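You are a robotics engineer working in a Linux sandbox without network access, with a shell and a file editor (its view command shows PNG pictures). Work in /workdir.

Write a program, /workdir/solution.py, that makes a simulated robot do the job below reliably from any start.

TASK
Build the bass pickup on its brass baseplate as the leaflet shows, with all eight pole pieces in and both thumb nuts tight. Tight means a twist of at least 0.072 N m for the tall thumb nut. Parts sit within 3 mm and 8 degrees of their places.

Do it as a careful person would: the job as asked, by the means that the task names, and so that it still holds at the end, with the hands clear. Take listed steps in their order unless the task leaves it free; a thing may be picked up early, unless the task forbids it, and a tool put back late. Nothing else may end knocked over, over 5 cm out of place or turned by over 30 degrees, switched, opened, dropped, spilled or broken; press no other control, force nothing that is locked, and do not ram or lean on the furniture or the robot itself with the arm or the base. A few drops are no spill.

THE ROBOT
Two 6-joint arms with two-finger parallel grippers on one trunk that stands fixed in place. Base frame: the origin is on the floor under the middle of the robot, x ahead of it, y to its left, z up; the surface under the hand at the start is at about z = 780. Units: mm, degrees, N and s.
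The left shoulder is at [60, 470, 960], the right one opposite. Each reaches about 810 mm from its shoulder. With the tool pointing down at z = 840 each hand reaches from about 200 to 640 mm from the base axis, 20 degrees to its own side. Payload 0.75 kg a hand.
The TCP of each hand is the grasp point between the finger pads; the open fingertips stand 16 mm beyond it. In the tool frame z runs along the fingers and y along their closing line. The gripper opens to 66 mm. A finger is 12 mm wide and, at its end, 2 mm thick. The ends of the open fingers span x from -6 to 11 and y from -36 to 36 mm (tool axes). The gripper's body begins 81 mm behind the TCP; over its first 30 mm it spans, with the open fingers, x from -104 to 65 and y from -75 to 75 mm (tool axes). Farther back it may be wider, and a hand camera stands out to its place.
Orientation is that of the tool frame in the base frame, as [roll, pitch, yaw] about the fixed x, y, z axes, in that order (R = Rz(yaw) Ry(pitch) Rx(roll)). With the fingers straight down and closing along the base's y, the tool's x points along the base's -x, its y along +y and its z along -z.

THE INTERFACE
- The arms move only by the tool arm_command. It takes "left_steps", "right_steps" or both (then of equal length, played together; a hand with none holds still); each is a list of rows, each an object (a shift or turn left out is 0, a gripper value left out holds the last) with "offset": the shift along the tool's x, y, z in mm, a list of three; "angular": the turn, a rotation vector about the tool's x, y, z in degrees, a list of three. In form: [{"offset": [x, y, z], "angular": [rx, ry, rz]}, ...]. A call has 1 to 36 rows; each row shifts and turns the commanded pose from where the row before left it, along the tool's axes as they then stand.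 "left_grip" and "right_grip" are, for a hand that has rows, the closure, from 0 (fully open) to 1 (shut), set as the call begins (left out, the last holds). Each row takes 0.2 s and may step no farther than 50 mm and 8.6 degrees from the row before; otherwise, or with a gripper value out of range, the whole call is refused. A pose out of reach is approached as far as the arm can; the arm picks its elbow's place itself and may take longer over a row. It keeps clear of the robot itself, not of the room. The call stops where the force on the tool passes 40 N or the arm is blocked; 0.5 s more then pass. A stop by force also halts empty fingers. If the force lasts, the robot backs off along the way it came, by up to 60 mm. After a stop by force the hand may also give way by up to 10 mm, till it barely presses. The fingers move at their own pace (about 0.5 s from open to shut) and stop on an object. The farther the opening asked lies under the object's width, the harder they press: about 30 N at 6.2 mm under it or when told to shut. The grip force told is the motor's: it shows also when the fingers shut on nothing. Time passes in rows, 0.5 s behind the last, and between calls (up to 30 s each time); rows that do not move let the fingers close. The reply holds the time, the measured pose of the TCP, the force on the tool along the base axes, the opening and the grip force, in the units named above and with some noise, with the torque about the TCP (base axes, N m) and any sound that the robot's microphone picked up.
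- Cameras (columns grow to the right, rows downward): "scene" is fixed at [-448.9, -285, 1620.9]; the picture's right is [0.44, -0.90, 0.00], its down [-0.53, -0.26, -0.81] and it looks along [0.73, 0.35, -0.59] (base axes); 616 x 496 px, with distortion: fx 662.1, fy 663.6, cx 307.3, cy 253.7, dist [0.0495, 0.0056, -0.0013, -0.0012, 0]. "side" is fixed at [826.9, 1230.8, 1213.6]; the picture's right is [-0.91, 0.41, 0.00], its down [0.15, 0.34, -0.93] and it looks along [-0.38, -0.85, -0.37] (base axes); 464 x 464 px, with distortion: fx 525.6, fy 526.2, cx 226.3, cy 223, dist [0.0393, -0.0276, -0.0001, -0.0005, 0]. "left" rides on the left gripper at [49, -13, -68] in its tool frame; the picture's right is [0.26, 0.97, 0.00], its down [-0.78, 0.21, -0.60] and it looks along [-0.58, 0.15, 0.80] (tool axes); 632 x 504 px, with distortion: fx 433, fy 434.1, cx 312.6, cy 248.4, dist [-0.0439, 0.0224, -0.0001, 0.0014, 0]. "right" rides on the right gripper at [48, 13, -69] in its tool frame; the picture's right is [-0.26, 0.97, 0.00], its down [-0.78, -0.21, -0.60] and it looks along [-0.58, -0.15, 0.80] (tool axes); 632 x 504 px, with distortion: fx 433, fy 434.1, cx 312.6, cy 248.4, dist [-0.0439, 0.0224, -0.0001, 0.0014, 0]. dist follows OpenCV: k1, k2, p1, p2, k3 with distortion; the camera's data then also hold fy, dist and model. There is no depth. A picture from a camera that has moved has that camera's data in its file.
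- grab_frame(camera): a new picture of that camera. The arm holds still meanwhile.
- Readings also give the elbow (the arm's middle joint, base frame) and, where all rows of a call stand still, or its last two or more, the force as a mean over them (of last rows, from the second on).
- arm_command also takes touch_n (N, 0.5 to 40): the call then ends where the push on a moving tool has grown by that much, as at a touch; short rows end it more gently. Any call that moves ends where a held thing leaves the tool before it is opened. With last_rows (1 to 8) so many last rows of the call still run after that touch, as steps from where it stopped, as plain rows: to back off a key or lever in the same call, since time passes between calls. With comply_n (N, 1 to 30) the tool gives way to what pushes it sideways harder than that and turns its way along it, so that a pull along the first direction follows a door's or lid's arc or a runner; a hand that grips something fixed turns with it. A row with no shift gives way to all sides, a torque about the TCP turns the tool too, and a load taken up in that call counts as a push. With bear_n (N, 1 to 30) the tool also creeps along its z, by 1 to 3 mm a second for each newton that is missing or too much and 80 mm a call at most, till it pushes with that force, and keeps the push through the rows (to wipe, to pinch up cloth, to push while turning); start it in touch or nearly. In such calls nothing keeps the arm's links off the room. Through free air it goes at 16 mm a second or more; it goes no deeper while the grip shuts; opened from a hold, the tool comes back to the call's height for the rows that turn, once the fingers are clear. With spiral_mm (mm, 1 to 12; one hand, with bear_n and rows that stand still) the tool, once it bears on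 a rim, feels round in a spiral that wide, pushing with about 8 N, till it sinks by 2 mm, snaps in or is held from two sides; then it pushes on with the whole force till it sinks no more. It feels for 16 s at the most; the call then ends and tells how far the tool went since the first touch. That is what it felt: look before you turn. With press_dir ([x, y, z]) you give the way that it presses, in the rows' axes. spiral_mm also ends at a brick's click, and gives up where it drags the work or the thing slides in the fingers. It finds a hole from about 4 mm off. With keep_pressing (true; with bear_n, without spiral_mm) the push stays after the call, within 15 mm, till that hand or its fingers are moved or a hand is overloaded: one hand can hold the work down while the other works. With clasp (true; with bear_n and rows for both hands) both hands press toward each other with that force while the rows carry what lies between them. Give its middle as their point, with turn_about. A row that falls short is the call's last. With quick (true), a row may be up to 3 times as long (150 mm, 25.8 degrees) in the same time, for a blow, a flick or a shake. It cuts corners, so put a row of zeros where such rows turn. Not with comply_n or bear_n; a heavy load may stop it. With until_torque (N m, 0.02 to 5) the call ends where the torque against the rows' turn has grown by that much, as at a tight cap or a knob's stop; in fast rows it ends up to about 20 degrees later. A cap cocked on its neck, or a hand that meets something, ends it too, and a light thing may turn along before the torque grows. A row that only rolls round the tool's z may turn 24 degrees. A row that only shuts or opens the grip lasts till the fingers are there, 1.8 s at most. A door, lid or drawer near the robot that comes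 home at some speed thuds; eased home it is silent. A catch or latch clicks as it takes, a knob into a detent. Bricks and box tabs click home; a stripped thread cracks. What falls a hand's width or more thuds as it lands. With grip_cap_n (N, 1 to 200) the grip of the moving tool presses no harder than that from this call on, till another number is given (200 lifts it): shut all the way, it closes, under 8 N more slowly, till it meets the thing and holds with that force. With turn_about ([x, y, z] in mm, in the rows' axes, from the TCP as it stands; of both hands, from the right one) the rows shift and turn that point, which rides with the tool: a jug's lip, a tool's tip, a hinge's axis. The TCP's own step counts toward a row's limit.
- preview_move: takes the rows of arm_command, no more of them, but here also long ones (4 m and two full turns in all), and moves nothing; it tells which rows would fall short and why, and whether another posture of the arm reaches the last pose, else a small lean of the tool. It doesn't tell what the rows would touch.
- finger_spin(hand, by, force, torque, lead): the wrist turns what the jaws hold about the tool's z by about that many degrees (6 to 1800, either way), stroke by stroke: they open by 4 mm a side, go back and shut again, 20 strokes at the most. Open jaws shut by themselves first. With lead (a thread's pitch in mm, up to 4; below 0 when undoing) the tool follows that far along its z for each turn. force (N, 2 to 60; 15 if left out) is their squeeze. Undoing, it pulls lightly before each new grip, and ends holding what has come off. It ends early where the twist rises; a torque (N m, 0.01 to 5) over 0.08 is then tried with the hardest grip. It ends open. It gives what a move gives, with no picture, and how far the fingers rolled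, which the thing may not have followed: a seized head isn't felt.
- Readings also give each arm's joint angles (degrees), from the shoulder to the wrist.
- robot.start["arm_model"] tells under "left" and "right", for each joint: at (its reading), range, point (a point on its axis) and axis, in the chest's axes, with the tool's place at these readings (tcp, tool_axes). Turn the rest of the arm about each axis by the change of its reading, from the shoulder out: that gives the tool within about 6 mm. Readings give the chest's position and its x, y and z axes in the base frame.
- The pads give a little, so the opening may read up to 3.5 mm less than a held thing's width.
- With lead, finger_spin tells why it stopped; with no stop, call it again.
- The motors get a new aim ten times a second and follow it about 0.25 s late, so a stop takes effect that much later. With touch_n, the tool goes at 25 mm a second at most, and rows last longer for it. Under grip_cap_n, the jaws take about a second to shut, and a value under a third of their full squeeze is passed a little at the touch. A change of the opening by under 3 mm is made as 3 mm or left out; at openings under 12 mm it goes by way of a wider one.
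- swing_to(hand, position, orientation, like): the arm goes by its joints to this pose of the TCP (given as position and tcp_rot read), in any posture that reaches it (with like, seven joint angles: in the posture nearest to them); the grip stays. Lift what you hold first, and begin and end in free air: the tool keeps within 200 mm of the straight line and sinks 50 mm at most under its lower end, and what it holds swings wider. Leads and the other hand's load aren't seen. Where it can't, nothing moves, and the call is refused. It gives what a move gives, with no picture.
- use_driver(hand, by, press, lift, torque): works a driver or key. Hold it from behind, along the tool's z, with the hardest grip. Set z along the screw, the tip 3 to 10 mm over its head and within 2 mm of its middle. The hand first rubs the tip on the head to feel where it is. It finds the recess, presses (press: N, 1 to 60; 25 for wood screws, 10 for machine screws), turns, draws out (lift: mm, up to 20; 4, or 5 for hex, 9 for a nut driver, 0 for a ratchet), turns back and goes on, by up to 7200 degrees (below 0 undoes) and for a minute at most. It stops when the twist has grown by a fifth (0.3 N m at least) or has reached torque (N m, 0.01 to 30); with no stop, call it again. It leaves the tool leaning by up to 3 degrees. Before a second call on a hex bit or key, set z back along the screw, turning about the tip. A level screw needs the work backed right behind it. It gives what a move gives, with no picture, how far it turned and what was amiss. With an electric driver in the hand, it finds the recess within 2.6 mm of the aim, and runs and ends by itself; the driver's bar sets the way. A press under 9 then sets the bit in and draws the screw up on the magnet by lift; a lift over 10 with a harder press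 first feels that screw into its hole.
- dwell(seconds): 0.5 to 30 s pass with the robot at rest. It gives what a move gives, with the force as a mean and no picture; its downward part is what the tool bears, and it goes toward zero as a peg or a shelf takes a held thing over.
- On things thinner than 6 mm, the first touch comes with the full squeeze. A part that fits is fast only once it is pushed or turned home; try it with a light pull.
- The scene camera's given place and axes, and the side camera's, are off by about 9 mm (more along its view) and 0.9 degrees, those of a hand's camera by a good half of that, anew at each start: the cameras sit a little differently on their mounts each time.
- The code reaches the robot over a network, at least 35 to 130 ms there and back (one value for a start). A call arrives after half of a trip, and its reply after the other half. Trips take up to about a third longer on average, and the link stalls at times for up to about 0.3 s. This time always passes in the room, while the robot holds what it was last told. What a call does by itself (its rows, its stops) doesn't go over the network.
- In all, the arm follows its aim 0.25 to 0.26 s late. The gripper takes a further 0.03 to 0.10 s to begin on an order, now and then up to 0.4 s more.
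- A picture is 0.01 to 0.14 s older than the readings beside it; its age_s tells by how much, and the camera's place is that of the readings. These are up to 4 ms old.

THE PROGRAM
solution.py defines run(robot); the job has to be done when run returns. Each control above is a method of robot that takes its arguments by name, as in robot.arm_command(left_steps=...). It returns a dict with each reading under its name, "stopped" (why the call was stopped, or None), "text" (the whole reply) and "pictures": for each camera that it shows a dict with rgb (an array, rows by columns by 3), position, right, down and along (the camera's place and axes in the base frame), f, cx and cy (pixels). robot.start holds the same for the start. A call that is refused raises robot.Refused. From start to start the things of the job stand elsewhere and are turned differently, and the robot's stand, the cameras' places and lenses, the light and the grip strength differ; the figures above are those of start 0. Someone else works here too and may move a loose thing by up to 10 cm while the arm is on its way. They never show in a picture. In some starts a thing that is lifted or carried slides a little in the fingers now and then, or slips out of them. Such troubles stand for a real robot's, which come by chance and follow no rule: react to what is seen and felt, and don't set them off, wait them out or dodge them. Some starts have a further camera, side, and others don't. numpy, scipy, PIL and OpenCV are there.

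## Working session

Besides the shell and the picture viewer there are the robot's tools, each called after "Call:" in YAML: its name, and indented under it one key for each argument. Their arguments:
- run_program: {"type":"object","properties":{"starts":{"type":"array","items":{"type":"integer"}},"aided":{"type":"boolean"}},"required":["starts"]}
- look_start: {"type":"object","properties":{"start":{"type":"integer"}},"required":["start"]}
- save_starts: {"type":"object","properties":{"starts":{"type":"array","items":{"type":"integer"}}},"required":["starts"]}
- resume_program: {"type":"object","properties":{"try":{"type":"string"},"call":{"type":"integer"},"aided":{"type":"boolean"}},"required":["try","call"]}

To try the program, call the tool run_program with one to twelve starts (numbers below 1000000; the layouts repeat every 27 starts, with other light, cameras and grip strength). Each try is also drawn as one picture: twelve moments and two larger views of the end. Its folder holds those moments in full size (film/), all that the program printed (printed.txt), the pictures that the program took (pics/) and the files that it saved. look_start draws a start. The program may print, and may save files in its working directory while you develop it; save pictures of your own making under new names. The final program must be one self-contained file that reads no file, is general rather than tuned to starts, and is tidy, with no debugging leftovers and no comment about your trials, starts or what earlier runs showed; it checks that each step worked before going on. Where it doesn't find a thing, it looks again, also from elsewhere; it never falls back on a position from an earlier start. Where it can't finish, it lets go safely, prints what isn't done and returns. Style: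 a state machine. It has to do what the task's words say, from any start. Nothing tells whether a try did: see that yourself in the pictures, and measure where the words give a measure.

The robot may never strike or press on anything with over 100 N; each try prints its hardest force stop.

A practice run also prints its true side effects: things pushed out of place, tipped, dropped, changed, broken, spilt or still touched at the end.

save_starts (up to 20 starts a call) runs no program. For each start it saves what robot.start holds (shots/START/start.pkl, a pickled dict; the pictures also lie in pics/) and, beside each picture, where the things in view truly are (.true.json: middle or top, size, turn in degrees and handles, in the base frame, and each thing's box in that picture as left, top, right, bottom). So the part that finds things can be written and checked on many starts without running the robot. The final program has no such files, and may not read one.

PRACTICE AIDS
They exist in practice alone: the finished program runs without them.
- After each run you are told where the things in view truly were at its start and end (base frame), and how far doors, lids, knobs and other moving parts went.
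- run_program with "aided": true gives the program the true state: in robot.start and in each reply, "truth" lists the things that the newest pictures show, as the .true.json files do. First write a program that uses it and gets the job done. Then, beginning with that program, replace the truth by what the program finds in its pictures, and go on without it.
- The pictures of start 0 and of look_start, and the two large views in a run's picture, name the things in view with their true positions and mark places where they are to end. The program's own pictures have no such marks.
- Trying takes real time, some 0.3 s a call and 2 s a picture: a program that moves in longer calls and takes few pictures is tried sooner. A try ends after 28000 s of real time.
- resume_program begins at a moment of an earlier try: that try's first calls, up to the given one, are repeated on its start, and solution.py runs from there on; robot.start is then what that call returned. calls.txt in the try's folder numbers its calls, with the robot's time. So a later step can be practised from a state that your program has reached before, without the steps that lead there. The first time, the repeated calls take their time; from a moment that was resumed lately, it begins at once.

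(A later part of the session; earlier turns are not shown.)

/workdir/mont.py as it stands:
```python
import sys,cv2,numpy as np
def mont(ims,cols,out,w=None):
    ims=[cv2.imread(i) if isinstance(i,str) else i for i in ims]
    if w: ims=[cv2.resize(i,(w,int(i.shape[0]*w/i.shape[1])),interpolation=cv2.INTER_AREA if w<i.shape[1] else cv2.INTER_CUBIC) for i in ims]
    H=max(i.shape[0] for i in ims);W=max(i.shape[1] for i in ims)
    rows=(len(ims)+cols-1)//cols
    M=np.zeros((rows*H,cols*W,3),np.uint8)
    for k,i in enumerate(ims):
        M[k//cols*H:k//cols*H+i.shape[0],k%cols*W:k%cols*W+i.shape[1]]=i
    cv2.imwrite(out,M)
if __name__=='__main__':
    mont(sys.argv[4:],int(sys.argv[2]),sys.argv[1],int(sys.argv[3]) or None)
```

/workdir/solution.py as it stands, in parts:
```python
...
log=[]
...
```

View /workdir/v/a.png

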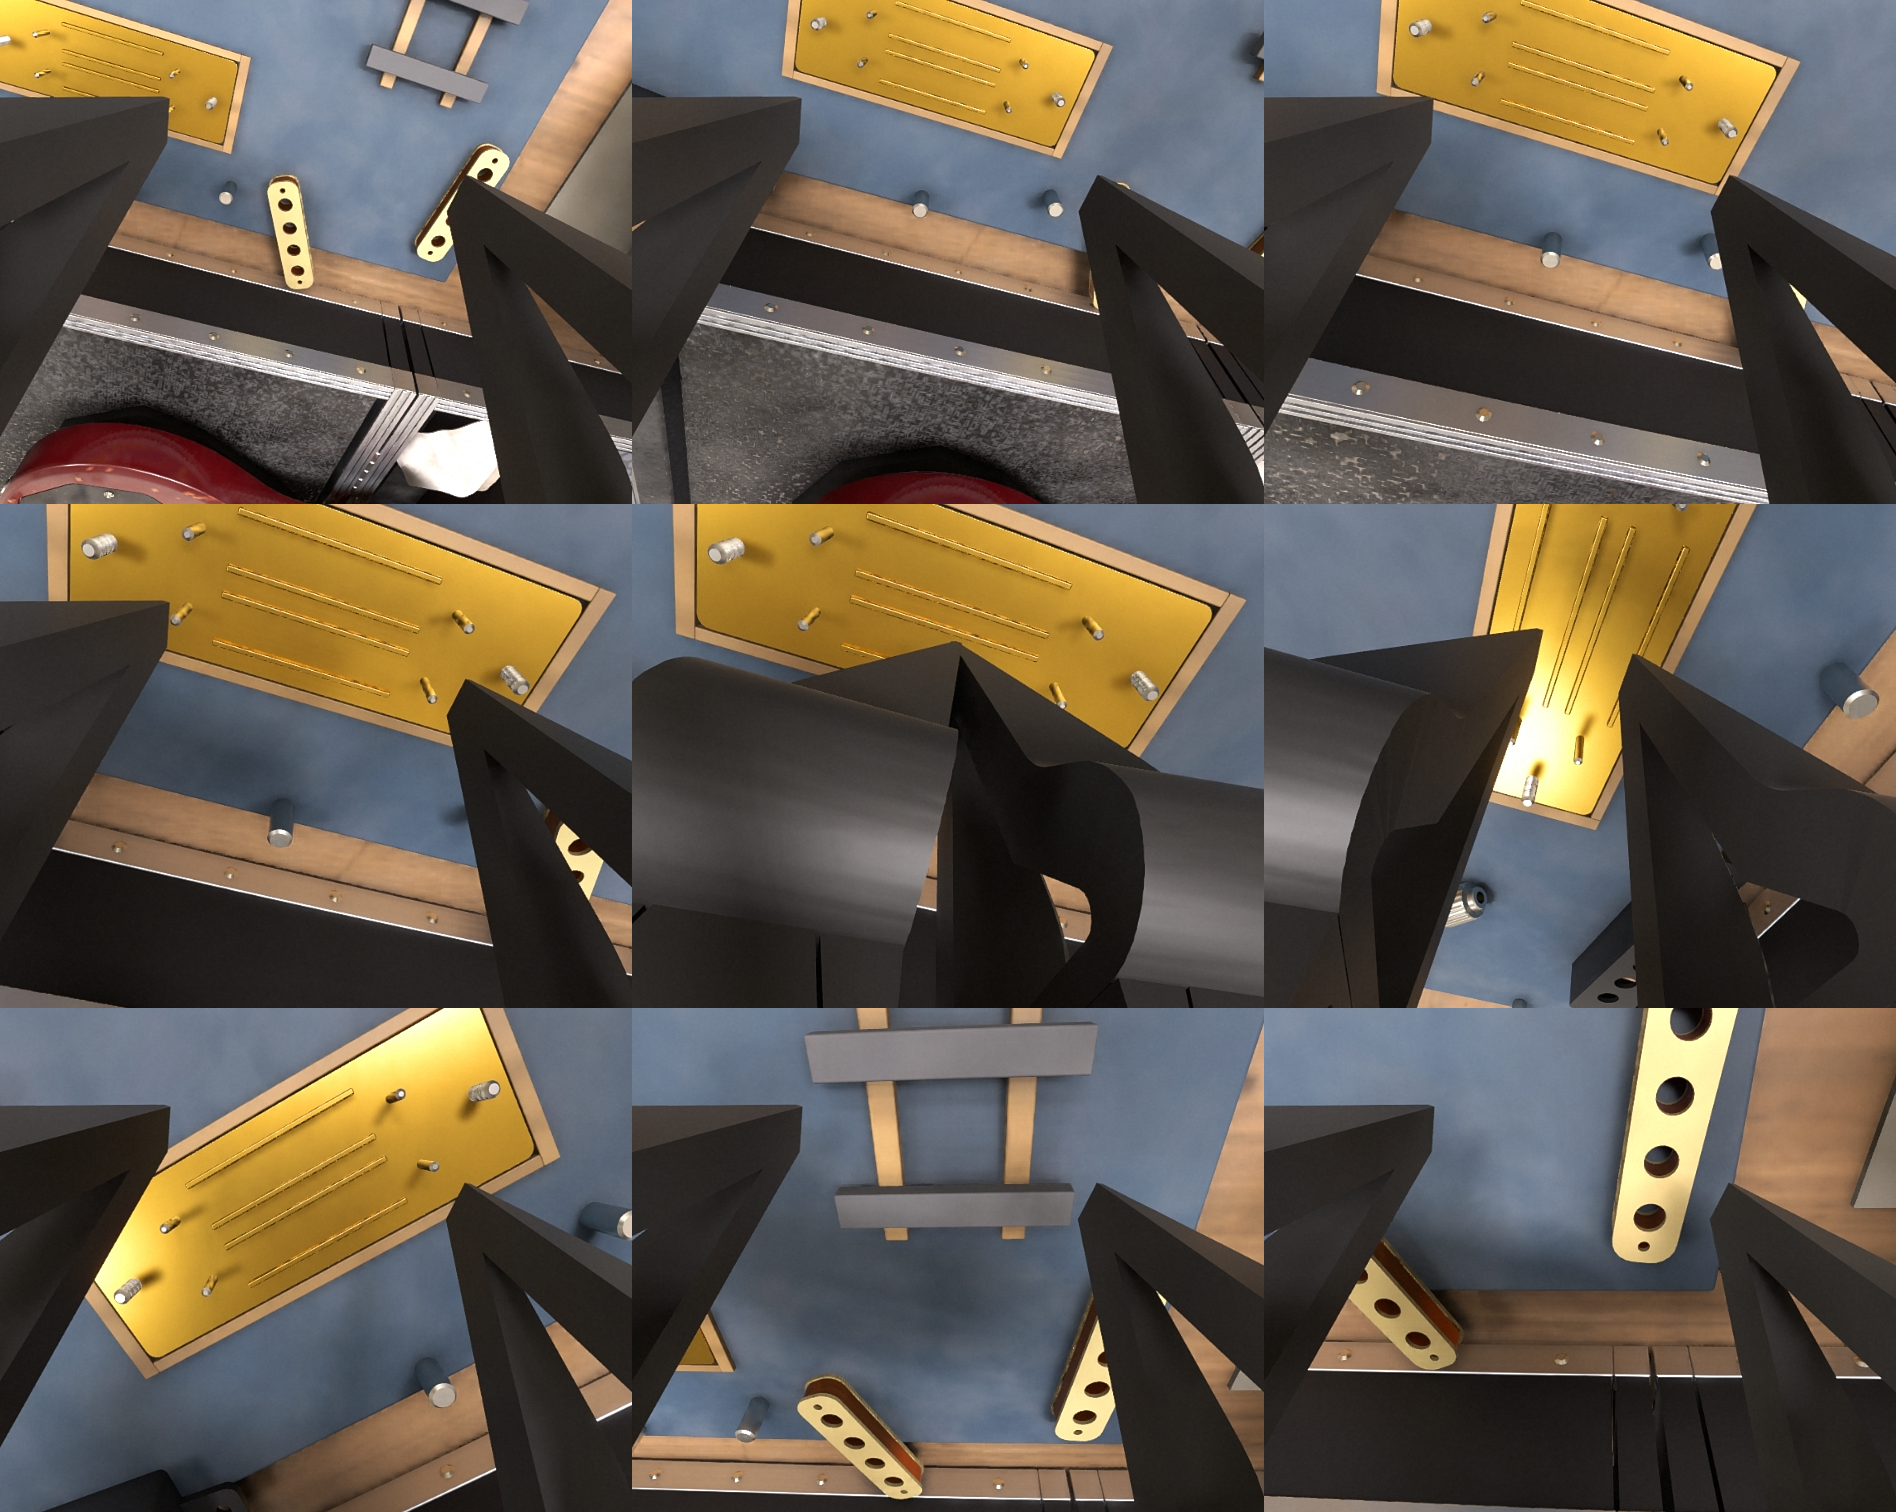

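```bash
cd /workdir; python3 mont.py v/a.png 2 0 runs/004_start0/pics/025_left.png $(ls runs/004_start0/pics/*right.png | sed -n 2,10p); python3 - <<'E'
import pickle
L=pickle.load(open('runs/004_start0/log.pkl','rb'))
t,r=L[3]
print(r['text'],r['taken'],r['truth'],{k:v for k,v in r['pictures']['left'].items() if k!='rgb'})
E
```

```text
taken  [{'name': 'bar magnet', 'centre': [280.0, 365.0, 801.0], 'size': [74.0, 12.0, 7.0], 'yaw': -90.0, 'tilt': 0, 'foot_top_z': [798.0, 805.0]}, {'name': 'pickup coil', 'centre': [400.0, 424.0, 798.0], 'size': [92.0, 22.0, 13.0], 'yaw': 173.0, 'tilt': 0, 'foot_top_z': [792.0, 805.0]}, {'name': 'bar magnet', 'centre': [325.0, 365.0, 801.0], 'size': [74.0, 12.0, 7.0], 'yaw': -90.0, 'tilt': 0, 'foot_top_z': [798.0, 805.0]}, {'name': 'pickup coil', 'centre': [459.0, 318.0, 798.0], 'size': [92.0, 22.0, 13.0], 'yaw': -156.0, 'tilt': 0, 'foot_top_z': [792.0, 805.0]}, {'name': 'pole piece', 'centre': [461.0, 190.0, 802.0], 'size': [10.0, 10.0, 20.0], 'yaw': 8.0, 'tilt': 0, 'foot_top_z': [792.0, 812.0]}, {'name': 'pole piece', 'centre': [294.0, 67.0, 802.0], 'size': [10.0, 10.0, 20.0], 'yaw': -164.0, 'tilt': 0, 'foot_top_z': [792.0, 812.0]}, {'name': 'pole piece', 'centre': [459.0, -101.0, 785.0], 'size': [10.0, 10.0, 20.0], 'yaw': 2.0, 'tilt': 90, 'foot_top_z': [779.0, 790.0]}, {'name': 'pole piece', 'centre': [262.0, -58.0, 802.0], 'size': [10.0, 10.0, 20.0], 'yaw': -105.0, 'tilt': 0, 'foot_top_z': [792.0, 812.0]}, {'name': 'pole piece', 'centre': [419.0, -78.0, 802.0], 'size': [10.0, 10.0, 20.0], 'yaw': 19.0, 'tilt': 0, 'foot_top_z': [792.0, 812.0]}, {'name': 'pole piece', 'centre': [437.0, 266.0, 802.0], 'size': [10.0, 10.0, 20.0], 'yaw': 0.0, 'tilt': 0, 'foot_top_z': [792.0, 812.0]}, {'name': 'pole piece', 'centre': [309.0, 105.0, 802.0],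 'size': [10.0, 10.0, 20.0], 'yaw': -19.0, 'tilt': 0, 'foot_top_z': [792.0, 812.0]}, {'name': 'pole piece', 'centre': [255.0, -6.0, 802.0], 'size': [10.0, 10.0, 20.0], 'yaw': 87.0, 'tilt': 0, 'foot_top_z': [792.0, 812.0]}, {'name': 'pickup cover', 'centre': [468.0, 28.0, 804.0], 'size': [146.0, 52.0, 24.0], 'yaw': 83.0, 'tilt': 0, 'foot_top_z': [792.0, 815.0]}, {'name': 'tall thumb nut', 'centre': [258.0, 161.0, 800.0], 'size': [18.0, 18.0, 22.0], 'yaw': -127.0, 'tilt': 90, 'foot_top_z': [789.0, 812.0]}, {'name': 'tall thumb nut', 'centre': [366.0, 33.0, 801.0], 'size': [18.0, 18.0, 22.0], 'yaw': 138.0, 'tilt': 90, 'foot_top_z': [791.0, 811.0]}, {'name': 'pickup baseplate', 'centre': [380.0, 180.0, 800.0], 'size': [150.0, 54.0, 17.0], 'yaw': -90.0, 'tilt': 0, 'foot_top_z': [792.0, 809.0]}] {'position': array([333.6, 165.1, 920.4]), 'right': array([-0.257 ,  0.9664, -0.0042]), 'down': array([0.7709, 0.2076, 0.6022]), 'along': array([ 0.5828,  0.1515, -0.7983]), 'f': 433.0, 'cx': 312.6, 'cy': 248.4, 'fy': 434.1, 'dist': array([-0.0439,  0.0224, -0.0001,  0.0014,  0.    ]), 'model': 'radial', 'age_s': 0.107}
```

View /workdir/v/a.png

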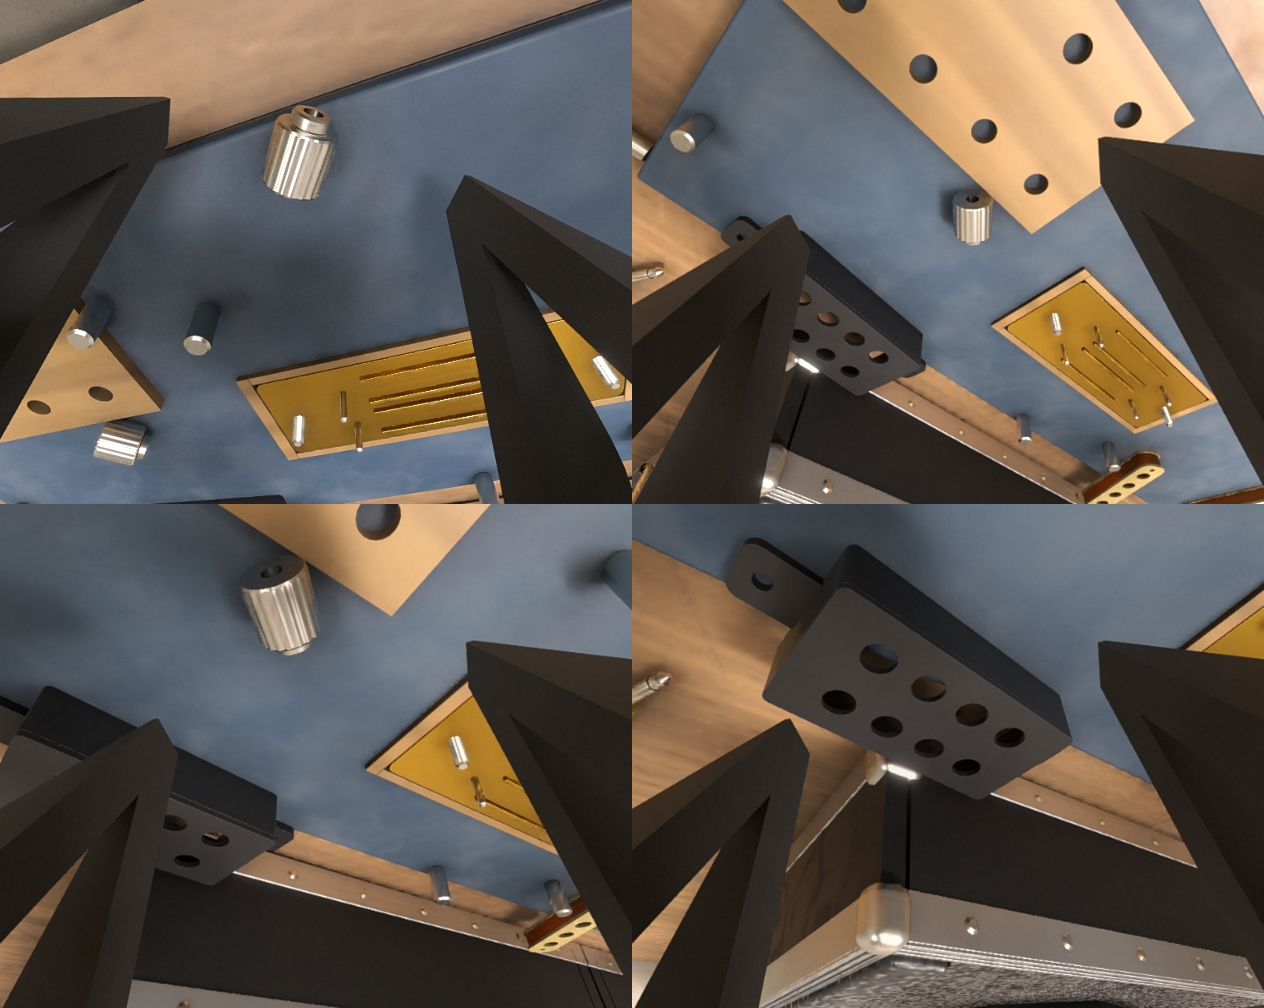

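```bash
cd /workdir; mkdir -p dev; cat > dev/k0.py <<'E'
import numpy as np, pickle, time
from scipy.spatial.transform import Rotation as Rot
def rpy(a): return Rot.from_euler('xyz',a,degrees=True).as_matrix()
DOWN=np.diag([-1.,1,-1])
def Rx(a): return Rot.from_euler('x',a,degrees=True).as_matrix()
def Rz(a): return Rot.from_euler('z',a,degrees=True).as_matrix()
def Ry(a): return Rot.from_euler('y',a,degrees=True).as_matrix()
SG={'left':-1,'right':1}
SH={'left':np.array([60,470,960.]),'right':np.array([60,-470,960.])}
TT=np.array([[0,0,1],[0,1,0],[-1,0,0.]])
LT=199.7
def fk(h,a):
    R=Rz(a[0])@Ry(a[1]); e=SH[h]+R@[60,0,300]
    R=R@Ry(a[2]-90); w=e+R@[300,0,0]
    R=R@Rx(a[3])@Ry(a[4])@Rx(a[5])@TT
    return w+R[:,2]*LT,R
def ik(h,p,R):
    w=p-R[:,2]*LT-SH[h]; a1=np.degrees(np.arctan2(w[1],w[0])); r=np.hypot(w[0],w[1]); d=np.hypot(r,w[2])
    U=np.hypot(60,300)
    if d>U+300-1: return None
    el=np.degrees(np.arctan2(w[2],r)+np.arccos((U*U+d*d-9e4)/(2*U*d)))
    a2=90-el-np.degrees(np.arctan2(60,300))
    a3=180-np.degrees(np.arccos((U*U+9e4-d*d)/(2*U*300)))+np.degrees(np.arctan2(60,300))
    M=(Rz(a1)@Ry(a2+a3-90)).T@R@TT.T
    a5=np.degrees(np.arccos(M[0,0])); a4=np.degrees(np.arctan2(M[1,0],-M[2,0])); a6=np.degrees(np.arctan2(M[0,1],M[0,2]))
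    return np.array([a1,a2,a3,a4,a5,a6])
def joints(h,r):
    q=np.array(r[h+'_joint angles'])[[0,1,3,4,5,6]]; s=SG[h]
    return q*[s,1,1,s,1,s]
E
cat > dev/e1.py <<'E'
log=[]
def run(robot):
    s=robot.start
    cmd={h:(np.array(s[h+'_position']),rpy(s[h+'_tcp_rot'])) for h in('left','right')}
    last={}
    def move(h,p,R,grip=None,still=1,tag='',**kw):
        p0,R0=cmd[h]; p=np.array(p,float)
        a,b=ik(h,p0,R0),ik(h,p,R)
        n=1
        while True:
            P=[fk(h,a+(b-a)*k/n) for k in range(n+1)]
            rows=[{'offset':list(A[1].T@(B[0]-A[0])),'angular':list(np.degrees(Rot.from_matrix(A[1].T@B[1]).as_rotvec()))} for A,B in zip(P,P[1:])]
            if all(np.linalg.norm(r['offset'])<140 and np.linalg.norm(r['angular'])<20 for r in rows) and all(np.linalg.norm(r['offset'])<60 for r in rows): break
            n+=1
        rows+=[{'offset':[0,0,0]}]*still
        A={h+'_steps':rows}
        if grip is not None:A[h+'_grip']=grip
        if any(np.linalg.norm(r['offset'])>49 or np.linalg.norm(r.get('angular',[0]))>8.5 for r in rows): A['quick']=True
        r=robot.arm_command(**A,**kw)
        cmd[h]=(p,R); last['r']=r
        log.append(('move',h,tag,p,R,{k:v for k,v in r.items() if k not in('truth','text')}))
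        return r
    def pic(h,tag):
        r=robot.grab_frame(camera=h); log.append(('pic',h,tag,r['pictures'][h],{k:v for k,v in last['r'].items() if k not in('truth','text')}))
    m=[t['centre'] for t in s['truth'] if t['name']=='bar magnet']
    B=np.mean(m,0)+[57.5,-185,0]; B[2]=792
    P=B+[20,0,2]
    h=min(SH,key=lambda h:np.linalg.norm(SH[h]-P)); o='left' if h=='right' else 'right'
    log.append(('board',B,h))
    move(o,[220,-SG[o]*280,1020],DOWN)
    rng=np.random.default_rng(int(s['left_position'][0]*10))
    ca=np.array([-.58,-.15*SG[h],.8]); cp=np.array([49,13*SG[h],-68])
    az=np.degrees(np.arctan2(*(P-SH[h])[1::-1]))
    body=np.array([[x,y,z] for x in(-110,65) for y in(-75,75) for z in(-81,-140)]+[[0,36,16],[0,-36,16],[0,0,-200]])
    def ok(p,R):
        a=ik(h,p,R)
        if a is None or abs(a[5])>168 or abs(a[3])>80 or not 25<a[4]<120 or a[2]<30 or a[1]>68: return None
        q=p+body@R.T
        if q[:,2].min()<835 or ((q[:,0]>B[0]+130)&(q[:,2]<950)).any() or (q[:,1]>B[1]+280).any(): return None
        return a
    V=[]
    while len(V)<30:
        R=Rz(az)@Ry(rng.uniform(-40,15))@Rx(rng.uniform(-25,25))@Rz(rng.uniform(-170,170))@DOWN
        far=len(V)>=18
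        tgt=P+(rng.uniform(-1,1,3)*[60,180,0] if far else rng.uniform(-1,1,3)*[8,15,0])
        d=R@(ca+[.18,0,.13]); d/=np.linalg.norm(d)
        if d[2]>-.65: continue
        p=tgt-d*(rng.uniform(220,330) if far else rng.uniform(125,200))-R@cp
        a=ok(p,R)
        if a is not None: V.append((a[5],p,R))
    V.sort(key=lambda v:v[0])
    move(h,[cmd[h][0][0],cmd[h][0][1],1020],cmd[h][1])
    move(h,V[0][1]+[0,0,60],V[0][2])
    for _,p,R in V:
        move(h,p,R,still=2); pic(h,'view')
    R=Rz(az)@Ry(-15)@Rz(60)@DOWN
    p=P+[0,0,70]
    move(h,p+[0,0,60],R); move(h,p,R,tag='step0'); pic(h,'step')
    for k in range(4):
        r=robot.dwell(seconds=1.0); last['r']=r; log.append(('move',h,'dwell',p,R,{k:v for k,v in r.items() if k not in('truth','text')}))
    pic(h,'step')
    for ax in (Rz(az)[:,0],Rz(az)[:,1],np.array([0,0,1.])):
        for k,d in enumerate([2,4,6,8,6,4,2,0,-2,-4,-6,-8,-4,0]):
            move(h,p+ax*d,R,still=0,tag='step')
            if k in(3,7,11,13): pic(h,'step')
    move(h,p+[0,0,100],R)
    pickle.dump(log,open('log.pkl','wb'))
E
cat dev/k0.py dev/e1.py > solution.py; python3 - <<'E'
import sys; sys.path.insert(0,'dev')
from k0 import *
for s in range(4):
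  d=pickle.load(open(f'shots/{s}/start.pkl','rb'))
  for h in SG:
    a=np.array(d['arm_model'][h]['at'])[[0,1,3,4,5,6]]*[SG[h],1,1,SG[h],1,SG[h]]
    p,R=fk(h,a); print((p-d[h+'_position']).round(2),(ik(h,np.array(d[h+'_position']),rpy(d[h+'_tcp_rot']))-a).round(2))
E
```

```text
[ 0.42 -0.09  0.08] [-0.02 -0.12  0.15  0.04 -0.09 -0.1 ]
[ 0.26  0.36 -0.28] [ 0.02 -0.19  0.28 -0.04 -0.13  0.05]
[ 0.12 -0.32  0.13] [ 0.01 -0.06  0.11  0.02 -0.05 -0.08]
[ 0.15  0.27 -0.1 ] [ 0.02 -0.09  0.11 -0.05 -0.06  0.1 ]
[ 0.41 -0.    0.13] [-0.04 -0.07  0.09  0.04 -0.01 -0.09]
[ 0.09  0.39 -0.31] [ 0.03 -0.14  0.2  -0.11 -0.07  0.03]
[ 0.06 -0.3  -0.19] [ 0.01 -0.07  0.08  0.02 -0.02 -0.07]
[ 0.29  0.27 -0.19] [ 0.   -0.12  0.13 -0.01 -0.07  0.07]
```

Call:
run_program:
  starts: [0,3,9,10]
  aided: true

```text
start 0: the program ran to its end; ended at 109 s after 126 calls; force stops 0; side effects: none; picture: runs/005_start0/film.png
truly, at the start (base frame, mm): bar magnet middle [280.0, 365.0, 801.0], turned -90.0 degrees; pickup coil middle [400.0, 424.0, 798.0], turned 173.0 degrees; bar magnet middle [325.0, 365.0, 801.0], turned -90.0 degrees; pickup coil middle [459.0, 318.0, 798.0], turned -156.0 degrees; pole piece middle [461.0, 190.0, 802.0], turned 8.0 degrees; pole piece middle [294.0, 67.0, 802.0], turned -164.0 degrees; pole piece middle [459.0, -101.0, 785.0], turned 2.0 degrees; pole piece middle [262.0, -58.0, 802.0], turned -105.0 degrees; pole piece middle [419.0, -78.0, 802.0], turned 19.0 degrees; pole piece middle [437.0, 266.0, 802.0], turned 0.0 degrees; pole piece middle [309.0, 105.0, 802.0], turned -19.0 degrees; pole piece middle [255.0, -6.0, 802.0], turned 87.0 degrees; pickup cover middle [468.0, 28.0, 804.0], turned 83.0 degrees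; tall thumb nut middle [258.0, 161.0, 800.0], turned -127.0 degrees; tall thumb nut middle [366.0, 33.0, 801.0], turned 138.0 degrees; pickup work board middle [360.0, 180.0, 789.0], turned -90.0 degrees
truly, at the end (base frame, mm): bar magnet middle [280.0, 365.0, 801.0], turned -90.0 degrees; pickup coil middle [400.0, 424.0, 798.0], turned 173.0 degrees; bar magnet middle [325.0, 365.0, 801.0], turned -90.0 degrees; pickup coil middle [459.0, 318.0, 798.0], turned -156.0 degrees; pole piece middle [461.0, 190.0, 802.0], turned 8.0 degrees; pole piece middle [294.0, 67.0, 802.0], turned -164.0 degrees; pole piece middle [459.0, -101.0, 785.0], turned 2.0 degrees; pole piece middle [262.0, -58.0, 802.0], turned -105.0 degrees; pole piece middle [419.0, -78.0, 802.0], turned 19.0 degrees; pole piece middle [437.0, 266.0, 802.0], turned 0.0 degrees; pole piece middle [309.0, 105.0, 802.0], turned -19.0 degrees; pole piece middle [255.0, -6.0, 802.0], turned 87.0 degrees; pickup cover middle [468.0, 28.0, 804.0], turned 83.0 degrees; tall thumb nut middle [258.0, 161.0, 800.0], turned -127.0 degrees; tall thumb nut middle [366.0, 33.0, 801.0], turned 138.0 degrees; pickup baseplate middle [380.0, 180.0, 800.0], turned -90.0 degrees

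start 3: the program ran to its end; ended at 98 s after 126 calls; force stops 0; side effects: none; picture: runs/005_start3/film.png
truly, at the start (base frame, mm): bar magnet middle [330.0, 115.0, 801.0], turned -90.0 degrees; pickup coil middle [430.0, 115.0, 798.0], turned -90.0 degrees; bar magnet middle [375.0, 115.0, 801.0], turned -90.0 degrees; pickup coil middle [501.0, 164.0, 798.0], turned 106.0 degrees; pole piece middle [531.0, -123.0, 785.0], turned -87.0 degrees; pole piece middle [347.0, -99.0, 802.0], turned 53.0 degrees; pole piece middle [287.0, -322.0, 790.0], turned 95.0 degrees; pole piece middle [289.0, -232.0, 790.0], turned -59.0 degrees; pole piece middle [371.0, 26.0, 802.0], turned -2.0 degrees; pole piece middle [542.0, 60.0, 785.0], turned 88.0 degrees; pole piece middle [332.0, 44.0, 802.0], turned -176.0 degrees; pole piece middle [422.0, -302.0, 802.0], turned 29.0 degrees; pickup cover middle [470.0, -255.0, 804.0], turned -90.0 degrees; tall thumb nut middle [534.0, -182.0, 788.0], turned -85.0 degrees; tall thumb nut middle [322.0, -15.0, 801.0], turned 90.0 degrees; pickup work board middle [410.0, -70.0, 789.0], turned -90.0 degrees
truly, at the end (base frame, mm): bar magnet middle [330.0, 115.0, 801.0], turned -90.0 degrees; pickup coil middle [430.0, 115.0, 798.0], turned -90.0 degrees; bar magnet middle [375.0, 115.0, 801.0], turned -90.0 degrees; pickup coil middle [501.0, 164.0, 798.0], turned 106.0 degrees; pole piece middle [347.0, -99.0, 802.0], turned 53.0 degrees; pole piece middle [287.0, -322.0, 790.0], turned 95.0 degrees; pole piece middle [289.0, -232.0, 790.0], turned -59.0 degrees; pole piece middle [371.0, 26.0, 802.0], turned -2.0 degrees; pole piece middle [542.0, 60.0, 785.0], turned 88.0 degrees; pole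 piece middle [332.0, 44.0, 802.0], turned -176.0 degrees; pole piece middle [422.0, -302.0, 802.0], turned 29.0 degrees; pickup cover middle [470.0, -255.0, 804.0], turned -90.0 degrees; tall thumb nut middle [534.0, -182.0, 788.0], turned -85.0 degrees; tall thumb nut middle [322.0, -15.0, 801.0], turned 90.0 degrees; pickup baseplate middle [430.0, -70.0, 800.0], turned -90.0 degrees; pickup work board middle [410.0, -70.0, 789.0], turned -90.0 degrees

start 9: the program ran to its end; ended at 100 s after 126 calls; force stops 0; side effects: none; picture: runs/005_start9/film.png
truly, at the start (base frame, mm): bar magnet middle [380.0, 165.0, 801.0], turned -90.0 degrees; pickup coil middle [480.0, 165.0, 798.0], turned -90.0 degrees; bar magnet middle [425.0, 165.0, 801.0], turned -90.0 degrees; pickup coil middle [535.0, 165.0, 798.0], turned -90.0 degrees; pole piece middle [337.0, -74.0, 785.0], turned 90.0 degrees; pole piece middle [567.0, -177.0, 802.0], turned 161.0 degrees; pole piece middle [390.0, -302.0, 785.0], turned 5.0 degrees; pole piece middle [352.0, -196.0, 802.0], turned 0.0 degrees; pole piece middle [403.0, 17.0, 802.0], turned -94.0 degrees; pole piece middle [559.0, -25.0, 802.0], turned -78.0 degrees; pole piece middle [377.0, -1.0, 802.0], turned 175.0 degrees; pole piece middle [547.0, -54.0, 802.0], turned 144.0 degrees; pickup cover middle [561.0, -301.0, 798.0], turned 15.0 degrees; tall thumb nut middle [579.0, 85.0, 788.0], turned -3.0 degrees; tall thumb nut middle [394.0, -126.0, 800.0], turned -62.0 degrees; pickup work board middle [460.0, -20.0, 789.0], turned -90.0 degrees
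truly, at the end (base frame, mm): bar magnet middle [380.0, 165.0, 801.0], turned -90.0 degrees; pickup coil middle [480.0, 165.0, 798.0], turned -90.0 degrees; bar magnet middle [425.0, 165.0, 801.0], turned -90.0 degrees; pickup coil middle [535.0, 165.0, 798.0], turned -90.0 degrees; pole piece middle [337.0, -74.0, 785.0], turned 90.0 degrees; pole piece middle [567.0, -177.0, 802.0], turned 161.0 degrees; pole piece middle [390.0, -302.0, 785.0], turned 5.0 degrees; pole piece middle [352.0, -196.0, 802.0], turned 0.0 degrees; pole piece middle [403.0, 17.0, 802.0], turned -94.0 degrees; pole piece middle [559.0, -25.0, 802.0], turned -78.0 degrees; pole piece middle [377.0, -1.0, 802.0], turned 175.0 degrees; pole piece middle [547.0, -54.0, 802.0], turned 144.0 degrees; pickup cover middle [561.0, -301.0, 798.0], turned 15.0 degrees; tall thumb nut middle [579.0, 85.0, 788.0], turned -3.0 degrees; tall thumb nut middle [394.0, -126.0, 800.0], turned -62.0 degrees; pickup baseplate middle [480.0, -20.0, 800.0], turned -90.0 degrees

start 10: the program ran to its end; ended at 98 s after 126 calls; force stops 0; side effects: none; picture: runs/005_start10/film.png
truly, at the start (base frame, mm): bar magnet middle [380.0, 265.0, 801.0], turned -90.0 degrees; pickup coil middle [554.0, 218.0, 798.0], turned -84.0 degrees; bar magnet middle [425.0, 265.0, 801.0], turned -90.0 degrees; pickup coil middle [375.0, 127.0, 798.0], turned 2.0 degrees; pole piece middle [575.0, -73.0, 790.0], turned -104.0 degrees; pole piece middle [582.0, 100.0, 790.0], turned 148.0 degrees; pole piece middle [442.0, -14.0, 802.0], turned 156.0 degrees; pole piece middle [581.0, -182.0, 790.0], turned -60.0 degrees; pole piece middle [562.0, 49.0, 802.0], turned -137.0 degrees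; pole piece middle [336.0, -87.0, 790.0], turned -151.0 degrees; pole piece middle [470.0, 201.0, 802.0], turned 174.0 degrees; pole piece middle [343.0, -129.0, 790.0], turned 150.0 degrees; pickup cover middle [515.0, -186.0, 804.0], turned 80.0 degrees; tall thumb nut middle [489.0, 341.0, 800.0], turned -17.0 degrees; tall thumb nut middle [356.0, 55.0, 800.0], turned -31.0 degrees; pickup baseplate middle [480.0, 80.0, 800.0], turned -90.0 degrees
truly, at the end (base frame, mm): bar magnet middle [380.0, 265.0, 801.0], turned -90.0 degrees; pickup coil middle [554.0, 218.0, 798.0], turned -84.0 degrees; bar magnet middle [425.0, 265.0, 801.0], turned -90.0 degrees; pickup coil middle [375.0, 127.0, 798.0], turned 2.0 degrees; pole piece middle [575.0, -73.0, 790.0], turned -104.0 degrees; pole piece middle [582.0, 100.0, 790.0], turned 148.0 degrees; pole piece middle [442.0, -14.0, 802.0], turned 156.0 degrees; pole piece middle [581.0, -182.0, 790.0], turned -60.0 degrees; pole piece middle [562.0, 49.0, 802.0], turned -137.0 degrees; pole piece middle [336.0, -87.0, 790.0], turned -151.0 degrees; pole piece middle [470.0, 201.0, 802.0], turned 174.0 degrees; pole piece middle [343.0, -129.0, 790.0], turned 150.0 degrees; pickup cover middle [515.0, -186.0, 804.0], turned 80.0 degrees; tall thumb nut middle [489.0, 341.0, 800.0], turned -17.0 degrees; tall thumb nut middle [356.0, 55.0, 800.0], turned -31.0 degrees; pickup baseplate middle [480.0, 80.0, 800.0], turned -90.0 degrees
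```

```bash
cd /workdir; cat > dev/a1.py <<'E'
import sys; sys.path.insert(0,'dev')
from k0 import *
np.set_printoptions(suppress=True,linewidth=200,precision=2)
L=pickle.load(open(sys.argv[1],'rb'))
h=L[0][2]; prev=None
for e in L:
    if e[0]=='move' and e[1]==h and e[2] in sys.argv[2].split(','):
        _,_,tag,p,R,r=e
        ac=ik(h,p,R); am=ik(h,np.array(r[h+'_position']),rpy(r[h+'_tcp_rot']))
        print(tag,r['time_s'],'dcmd',(ac-prev) if prev is not None else '','err',joints(h,r)-ac,'perr',np.array(r[h+'_position'])-p,r[h+'_wrist_force'])
        prev=ac
E
python3 dev/a1.py runs/005_start0/log.pkl step0,dwell,step; python3 dev/a1.py runs/005_start0/log.pkl , | cut -c1-150 | head -22
```

```text
step0 65.3 dcmd  err [ 0.08  0.1  -0.92  0.5   0.52 -0.2 ] perr [ 4.2 -1.3  4.3] [0.8, -1.7, 2.8]
dwell 67.2 dcmd [0. 0. 0. 0. 0. 0.] err [ 0.08  0.1  -0.92  0.5   0.42 -0.2 ] perr [ 4.  -1.1  3.8] [0.7, -1.1, 3.8]
dwell 68.8 dcmd [0. 0. 0. 0. 0. 0.] err [ 0.08  0.1  -0.82  0.5   0.42 -0.2 ] perr [ 4.1 -0.8  3.3] [-0.2, 0.2, 2.8]
dwell 70.4 dcmd [0. 0. 0. 0. 0. 0.] err [ 0.08  0.1  -0.82  0.5   0.42 -0.2 ] perr [ 4.  -0.6  2.9] [0.0, -0.9, 2.4]
dwell 72.0 dcmd [0. 0. 0. 0. 0. 0.] err [ 0.08  0.2  -0.82  0.5   0.42 -0.2 ] perr [ 3.6 -0.5  3. ] [-0.1, -0.6, 3.4]
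step 72.9 dcmd [ 0.    0.31 -0.48 -0.    0.17  0.  ] err [ 0.08 -0.01 -0.33  0.5   0.24 -0.1 ] perr [2.12 1.14 1.3 ] [-2.1, 1.8, 2.0]
step 73.7 dcmd [ 0.    0.31 -0.48 -0.    0.18  0.  ] err [ 0.08  0.09 -0.15  0.5   0.16 -0.1 ] perr [1.34 1.59 0.  ] [-5.2, 5.9, 0.7]
step 74.5 dcmd [-0.    0.31 -0.49  0.    0.18 -0.  ] err [ 0.08 -0.02  0.04  0.5   0.09 -0.1 ] perr [0.85 2.23 0.2 ] [-4.9, 4.6, 1.1]
step 75.3 dcmd [ 0.    0.31 -0.49 -0.    0.18  0.  ] err [ 0.08 -0.23  0.32  0.5  -0.09 -0.1 ] perr [0.27 2.77 0.  ] [-6.1, 5.2, -0.2]
step 76.2 dcmd [ 0.   -0.31  0.49  0.   -0.18  0.  ] err [ 0.08  0.08 -0.16  0.5   0.09 -0.2 ] perr [1.85 1.33 0.1 ] [1.4, -0.3, 1.7]
step 77.0 dcmd [ 0.   -0.31  0.49 -0.   -0.18  0.  ] err [ 0.08  0.39 -0.45  0.5   0.26 -0.2 ] perr [ 2.14  0.79 -1.  ] [3.7, -3.8, 0.5]
step 77.8 dcmd [-0.   -0.31  0.48  0.   -0.18 -0.  ] err [ 0.08  0.69 -0.53  0.5   0.34 -0.3 ] perr [ 2.32  0.84 -2.6 ] [4.5, -3.9, -1.2]
step 78.7 dcmd [ 0.   -0.31  0.48  0.   -0.17  0.  ] err [ 0.08  1.   -0.42  0.5   0.22 -0.3 ] perr [ 1.3  1.5 -5.6] [6.4, -5.9, -1.5]
step 79.5 dcmd [ 0.   -0.31  0.48 -0.   -0.17  0.  ] err [ 0.08  1.11 -0.5   0.5   0.39 -0.3 ] perr [ 0.78  1.76 -6.4 ] [6.9, -6.8, -3.7]
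step 80.3 dcmd [ 0.   -0.31  0.48  0.   -0.17  0.  ] err [ 0.08  1.11 -0.47  0.5   0.36 -0.3 ] perr [ 0.86  1.71 -5.9 ] [7.1, -6.7, -3.0]
step 81.1 dcmd [ 0.   -0.31  0.48  0.   -0.17 -0.  ] err [ 0.08  1.22 -0.55  0.5   0.33 -0.3 ] perr [ 1.05  1.67 -6.6 ] [6.5, -6.4, -3.1]
step 81.9 dcmd [ 0.   -0.31  0.47  0.   -0.17 -0.  ] err [ 0.08  1.23 -0.42  0.5   0.3  -0.3 ] perr [ 1.23  1.53 -6.7 ] [7.1, -6.2, -3.2]
step 82.8 dcmd [ 0.    0.61 -0.95 -0.    0.34  0.  ] err [ 0.08  0.61  0.33  0.5   0.06 -0.3 ] perr [-1.34  3.71 -6.  ] [-1.8, 1.8, -4.9]
step 83.6 dcmd [ 0.    0.61 -0.96  0.    0.34 -0.  ] err [ 0.08  0.    0.18  0.5   0.12 -0.3 ] perr [-0.2  2.6 -0.6] [-4.7, 5.2, -1.0]
step 84.5 dcmd [ 0.3   0.   -0.   -0.12  0.    0.39] err [-0.22 -0.    0.09  0.62  0.11 -0.69] perr [-1.24  0.92 -0.3 ] [-3.7, 3.3, -1.0]
step 85.4 dcmd [ 0.3   0.   -0.   -0.12  0.    0.39] err [-0.32 -0.    0.09  0.75  0.11 -0.78] perr [-1.59 -0.16 -0.3 ] [-3.7, 3.5, 0.6]
step 86.2 dcmd [ 0.3   0.   -0.01 -0.12  0.    0.39] err [-0.22 -0.01  0.1   0.67  0.11 -0.66] perr [-1.13  0.95 -0.5 ] [-2.7, 2.5, 0.3]
step 87.0 dcmd [ 0.3   0.01 -0.01 -0.12  0.01  0.39] err [-0.32 -0.01  0.1   0.8   0.1  -0.75] perr [-1.47  0.27 -0.2 ] [-3.7, 3.1, -1.0]
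step 87.9 dcmd [-0.3  -0.01  0.01  0.12 -0.01 -0.39] err [-0.02 -0.01  0.1   0.67  0.11 -0.36] perr [-0.03  1.65 -0.2 ] [-0.5, 1.0, 0.5]
step 88.7 dcmd [-0.3  -0.    0.01  0.12 -0.   -0.39] err [ 0.08 -0.    0.09  0.55  0.11 -0.18] perr [0.51 2.44 0.  ] [-2.0, 2.6, 0.4]
step 89.5 dcmd [-0.3  -0.    0.    0.12 -0.   -0.39] err [ 0.08 -0.    0.09  0.42  0.11 -0.19] perr [ 0.46  2.22 -0.3 ] [-1.0, 1.2, 1.0]
step 90.3 dcmd [-0.3  -0.    0.    0.12 -0.   -0.39] err [ 0.08  0.   -0.02  0.5   0.12 -0.3 ] perr [0.3 1.9 0. ] [-1.2, 2.1, 0.7]
step 91.2 dcmd [-0.3   0.   -0.    0.12  0.   -0.39] err [ 0.09 -0.   -0.01  0.48  0.11 -0.31] perr [ 0.44  1.98 -0.1 ] [-0.3, 1.5, 0.1]
step 92.0 dcmd [-0.3   0.   -0.    0.12  0.   -0.39] err [ 0.19 -0.   -0.01  0.45  0.11 -0.22] perr [ 0.89  2.26 -0.3 ] [-0.6, 0.8, 0.5]
step 92.9 dcmd [-0.3   0.   -0.01  0.12  0.   -0.39] err [ 0.19 -0.01 -0.    0.43  0.11 -0.14] perr [ 0.93  2.35 -0.3 ] [-1.7, 2.0, 0.8]
step 93.7 dcmd [-0.3   0.01 -0.01  0.12  0.01 -0.39] err [-0.01 -0.01  0.    0.5   0.1  -0.35] perr [ 0.37  1.53 -0.2 ] [-0.4, 1.5, 0.5]
step 94.6 dcmd [ 0.6  -0.01  0.02 -0.25 -0.01  0.77] err [-0.41 -0.   -0.01  0.75  0.11 -0.82] perr [-1.31 -0.14 -0.1 ] [-2.0, 1.3, 1.3]
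step 95.4 dcmd [ 0.6  -0.    0.01 -0.25 -0.    0.78] err [-0.32  0.   -0.02  0.8   0.12 -0.8 ] perr [-0.8  0.4 -0.2] [-1.0, 0.4, 1.5]
step 96.3 dcmd [ 0.   -0.22 -0.12 -0.    0.35  0.  ] err [-0.22  0.22  0.11  0.7   0.07 -0.6 ] perr [-1.   1.4 -2.3] [-4.1, 3.0, -1.9]
step 97.1 dcmd [ 0.   -0.22 -0.13 -0.    0.35  0.  ] err [-0.22  0.44  0.23  0.7  -0.18 -0.6 ] perr [-1.1  1.4 -4.3] [0.2, -0.1, -1.6]
step 97.9 dcmd [ 0.   -0.22 -0.13  0.    0.35  0.  ] err [-0.12  0.66  0.36  0.7  -0.02 -0.5 ] perr [-2.4  2.7 -6.4] [-1.0, -0.3, -3.7]
step 98.8 dcmd [ 0.   -0.22 -0.13 -0.    0.35  0.  ] err [-0.02  0.88  0.39  0.6  -0.07 -0.4 ] perr [-2.6  4.1 -8.8] [0.9, -0.6, -4.7]
step 99.7 dcmd [ 0.    0.22  0.13  0.   -0.35  0.  ] err [-0.02  0.66  0.26  0.6   0.28 -0.4 ] perr [-2.4  4.  -6.5] [0.6, -0.7, -2.3]
step 100.5 dcmd [ 0.    0.22  0.13 -0.   -0.35  0.  ] err [-0.02  0.44  0.13  0.6   0.42 -0.4 ] perr [-1.5  3.3 -3.8] [0.3, -0.3, -1.7]
step 101.3 dcmd [ 0.    0.22  0.13  0.   -0.35  0.  ] err [-0.02  0.22  0.01  0.6   0.37 -0.4 ] perr [-0.6  2.4 -1.7] [1.0, -1.5, 0.3]
step 102.1 dcmd [ 0.    0.22  0.12  0.   -0.35  0.  ] err [-0.02  0.   -0.12  0.6   0.42 -0.3 ] perr [0.5 1.8 0.6] [-0.4, 0.6, 1.8]
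step 103.0 dcmd [ 0.    0.22  0.12  0.   -0.35  0.  ] err [-0.02 -0.22 -0.24  0.6   0.36 -0.3 ] perr [1.3 1.1 2.9] [0.7, -0.9, 3.0]
step 103.8 dcmd [ 0.    0.23  0.12 -0.   -0.34 -0.  ] err [ 0.08 -0.25 -0.36  0.6   0.51 -0.3 ] perr [1.5 0.8 3.5] [-1.9, 1.9, 3.2]
step 104.6 dcmd [ 0.    0.23  0.12  0.   -0.34  0.  ] err [ 0.08 -0.18 -0.47  0.6   0.45 -0.3 ] perr [2.4 0.2 3.7] [0.0, -0.1, 1.8]
step 105.4 dcmd [ 0.    0.23  0.11  0.   -0.34  0.  ] err [ 0.08 -0.11 -0.59  0.6   0.49 -0.3 ] perr [2.6 0.2 3.4] [-0.9, 1.0, 3.3]
step 106.3 dcmd [ 0.   -0.46 -0.23 -0.    0.69 -0.  ] err [ 0.08  0.35 -0.36  0.6   0.01 -0.3 ] perr [ 2.1  0.6 -0.8] [0.9, -1.3, -0.4]
step 107.2 dcmd [ 0.   -0.45 -0.24  0.    0.69  0.  ] err [-0.02  0.8  -0.12  0.6   0.02 -0.3 ] perr [ 0.2  2.  -5.7] [0.8, -0.4, -3.4]
 3.0 dcmd  err [ 0.09 -0.16 -0.48 -0.06  0.23  0.18] perr [1.  0.1 3. ] [1.3, -0.3, 3.5]
 5.0 dcmd [ -38.54   35.    -36.35    9.82    9.06 -126.12] err [-0.37 -0.16  0.38  0.12  0.07  0.1 ] perr [-3.02 -0.11  0.2 ] [-7.7, 8.9, -2.1]
 6.3 dcmd [ 0.    2.73  7.04  0.1  -9.63 -1.67] err [-0.37 -0.29 -0.67  0.12  0.7  -0.13] perr [-0.92 -2.01  6.2 ] [0.7, -1.2, 4.2]
 8.0 dcmd [-20.18   8.06 -15.1   14.16  -3.92  12.71] err [-0.39  1.75 -2.57  0.26  1.81 -0.04] perr [-1.54 -3.71 -2.04] [-3.9, 12.1, 0.7]
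 9.5 dcmd [ 16.14   2.09 -22.79 -27.46  13.67  13.62] err [-0.53  2.66 -4.28  0.62  1.95 -0.46] perr [ 0.31 -5.19 -3.81] [-3.4, 5.4, 0.0]
 11.8 dcmd [ 21.12 -29.94  83.12 -30.08 -62.43   0.77] err [-0.35  1.   -1.2   1.4   0.68 -1.43] perr [ 1.34 -2.82 -2.7 ] [7.6, -3.9, -4.1]
 13.8 dcmd [-16.33  -5.8    3.16  48.21  -0.17   3.85] err [-0.02  1.6  -1.16  0.59  0.45 -0.88] perr [ 3.03 -1.24 -6.24] [5.9, -5.7, -3.2]
 15.7 dcmd [ -4.48  23.15 -66.56 -14.25  57.85  17.66] err [-0.34  0.35 -0.6   0.84  0.8  -0.54] perr [-0.86  0.6   0.12] [-8.4, 11.2, -4.3]
 17.8 dcmd [ 19.45 -29.72  72.96 -34.67 -60.06  15.23] err [-0.39  0.58  0.64 -0.29 -0.64  0.53] perr [-4.08  0.57 -6.84] [6.3, -4.8, -2.2]
 19.5 dcmd [-10.96  20.6  -30.41  35.34  32.81   5.02] err [-0.03 -0.43  0.65  0.37 -0.15 -0.38] perr [-1.7   2.66  0.4 ] [-6.7, 6.2, 1.1]
 21.2 dcmd [-15.54 -10.47  17.18  27.19 -11.17   0.52] err [-0.08  1.04 -0.63  0.39  0.82 -0.1 ] perr [ 0.98  0.82 -3.85] [4.9, -8.0, -2.6]
 23.1 dcmd [ -5.37 -32.05  11.52 -13.2   21.3    1.06] err [ 0.08  0.89  0.95  0.89 -1.38 -0.66] perr [ 2.59  0.57 -7.82] [2.0, -6.4, 0.4]
 25.9 dcmd [ 39.15  33.47   2.61 -94.15 -42.93   5.  ] err [-0.47 -0.18 -0.76  0.24 -0.34 -0.16] perr [ 2.31 -3.91  4.05] [0.3, -0.3, 3.2]
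 28.4 dcmd [-18.99  14.86 -48.15  79.93  56.47  18.54] err [ 0.13 -0.04  0.4   0.31 -0.21 -0.5 ] perr [ 0.32  2.62 -1.6 ] [-6.0, 6.7, -1.4]
 30.1 dcmd [-17.79   4.3  -25.6    6.13  13.14   5.23] err [-0.28 -0.35  1.    0.48 -0.15 -0.33] perr [-1.84  2.67 -1.79] [-3.6, 8.0, -1.4]
 32.0 dcmd [ 10.25 -12.75  47.58  11.19 -39.63  29.83] err [ 0.36  1.21 -0.28  0.19  0.48  0.14] perr [ 1.56  4.11 -7.54] [5.9, -7.8, -2.9]
 33.3 dcmd [ 3.11 -0.9   2.5  -2.58 -1.87  1.14] err [ 0.25  1.2  -0.29  0.76  0.05 -0.2 ] perr [ 2.41  2.78 -6.96] [6.6, -8.0, -2.9]
 35.4 dcmd [ 22.13 -15.77  29.39 -76.03 -28.81  18.56] err [-0.38  0.88 -0.58  0.39 -0.14 -0.27] perr [ 0.28 -2.01 -3.14] [6.7, -3.3, -2.8]
 37.7 dcmd [-27.73  -1.52 -35.95  71.17  58.58   3.38] err [-0.15  0.9   0.87  0.32 -0.41 -0.54] perr [-0.97  1.75 -9.72] [0.5, 0.5, -4.4]
 39.6 dcmd [ 27.1    1.16  27.14 -42.12 -44.69   6.08] err [ 0.25 -0.37 -0.26  0.44  0.28  0.08] perr [1.82 1.1  2.93] [0.0, -1.2, 4.1]
 41.3 dcmd [  0.55   1.79   9.82 -44.8  -12.04   6.29] err [-0.09 -0.35 -0.58  1.24  0.11 -0.91] perr [ 1.48 -1.04  3.78] [1.1, -0.7, 3.4]
 43.6 dcmd [-17.11   6.39 -38.6   74.78  29.15  16.12] err [-0.29 -0.05  0.43  0.76  0.06 -0.84] perr [-2.08  1.85 -2.09] [-4.4, 3.8, -0.4]
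```

```bash
cd /workdir; python3 - <<'E'
import pickle,cv2,numpy as np
from mont import mont
ims=[]
for s in (3,9,10):
    L=pickle.load(open(f'runs/005_start{s}/log.pkl','rb'))
    P=[e for e in L if e[0]=='pic']
    print(L[0],P[0][3]['f'],P[0][3]['dist'])
    for k in (1,8,15,24): ims.append(P[k][3]['rgb'][...,::-1])
mont(ims,4,'v/a.png',480)
a=cv2.imread('runs/004_start0/pics/010_left.png')[0:260,330:632]
b=cv2.imread('runs/004_start0/pics/025_left.png')[300:480,220:430]
mont([cv2.resize(a,None,fx=3.2,fy=3.2,interpolation=cv2.INTER_CUBIC),cv2.resize(b,None,fx=4.5,fy=4.5,interpolation=cv2.INTER_CUBIC)],2,'v/b.png')
E
```

```text
('board', array([410., -70., 792.]), 'right') 433.0 [-0.0439  0.0224 -0.0001  0.0014  0.    ]
('board', array([460., -20., 792.]), 'right') 433.0 [-0.0439  0.0224 -0.0001  0.0014  0.    ]
('board', array([460.,  80., 792.]), 'left') 433.0 [-0.0439  0.0224 -0.0001  0.0014  0.    ]
```

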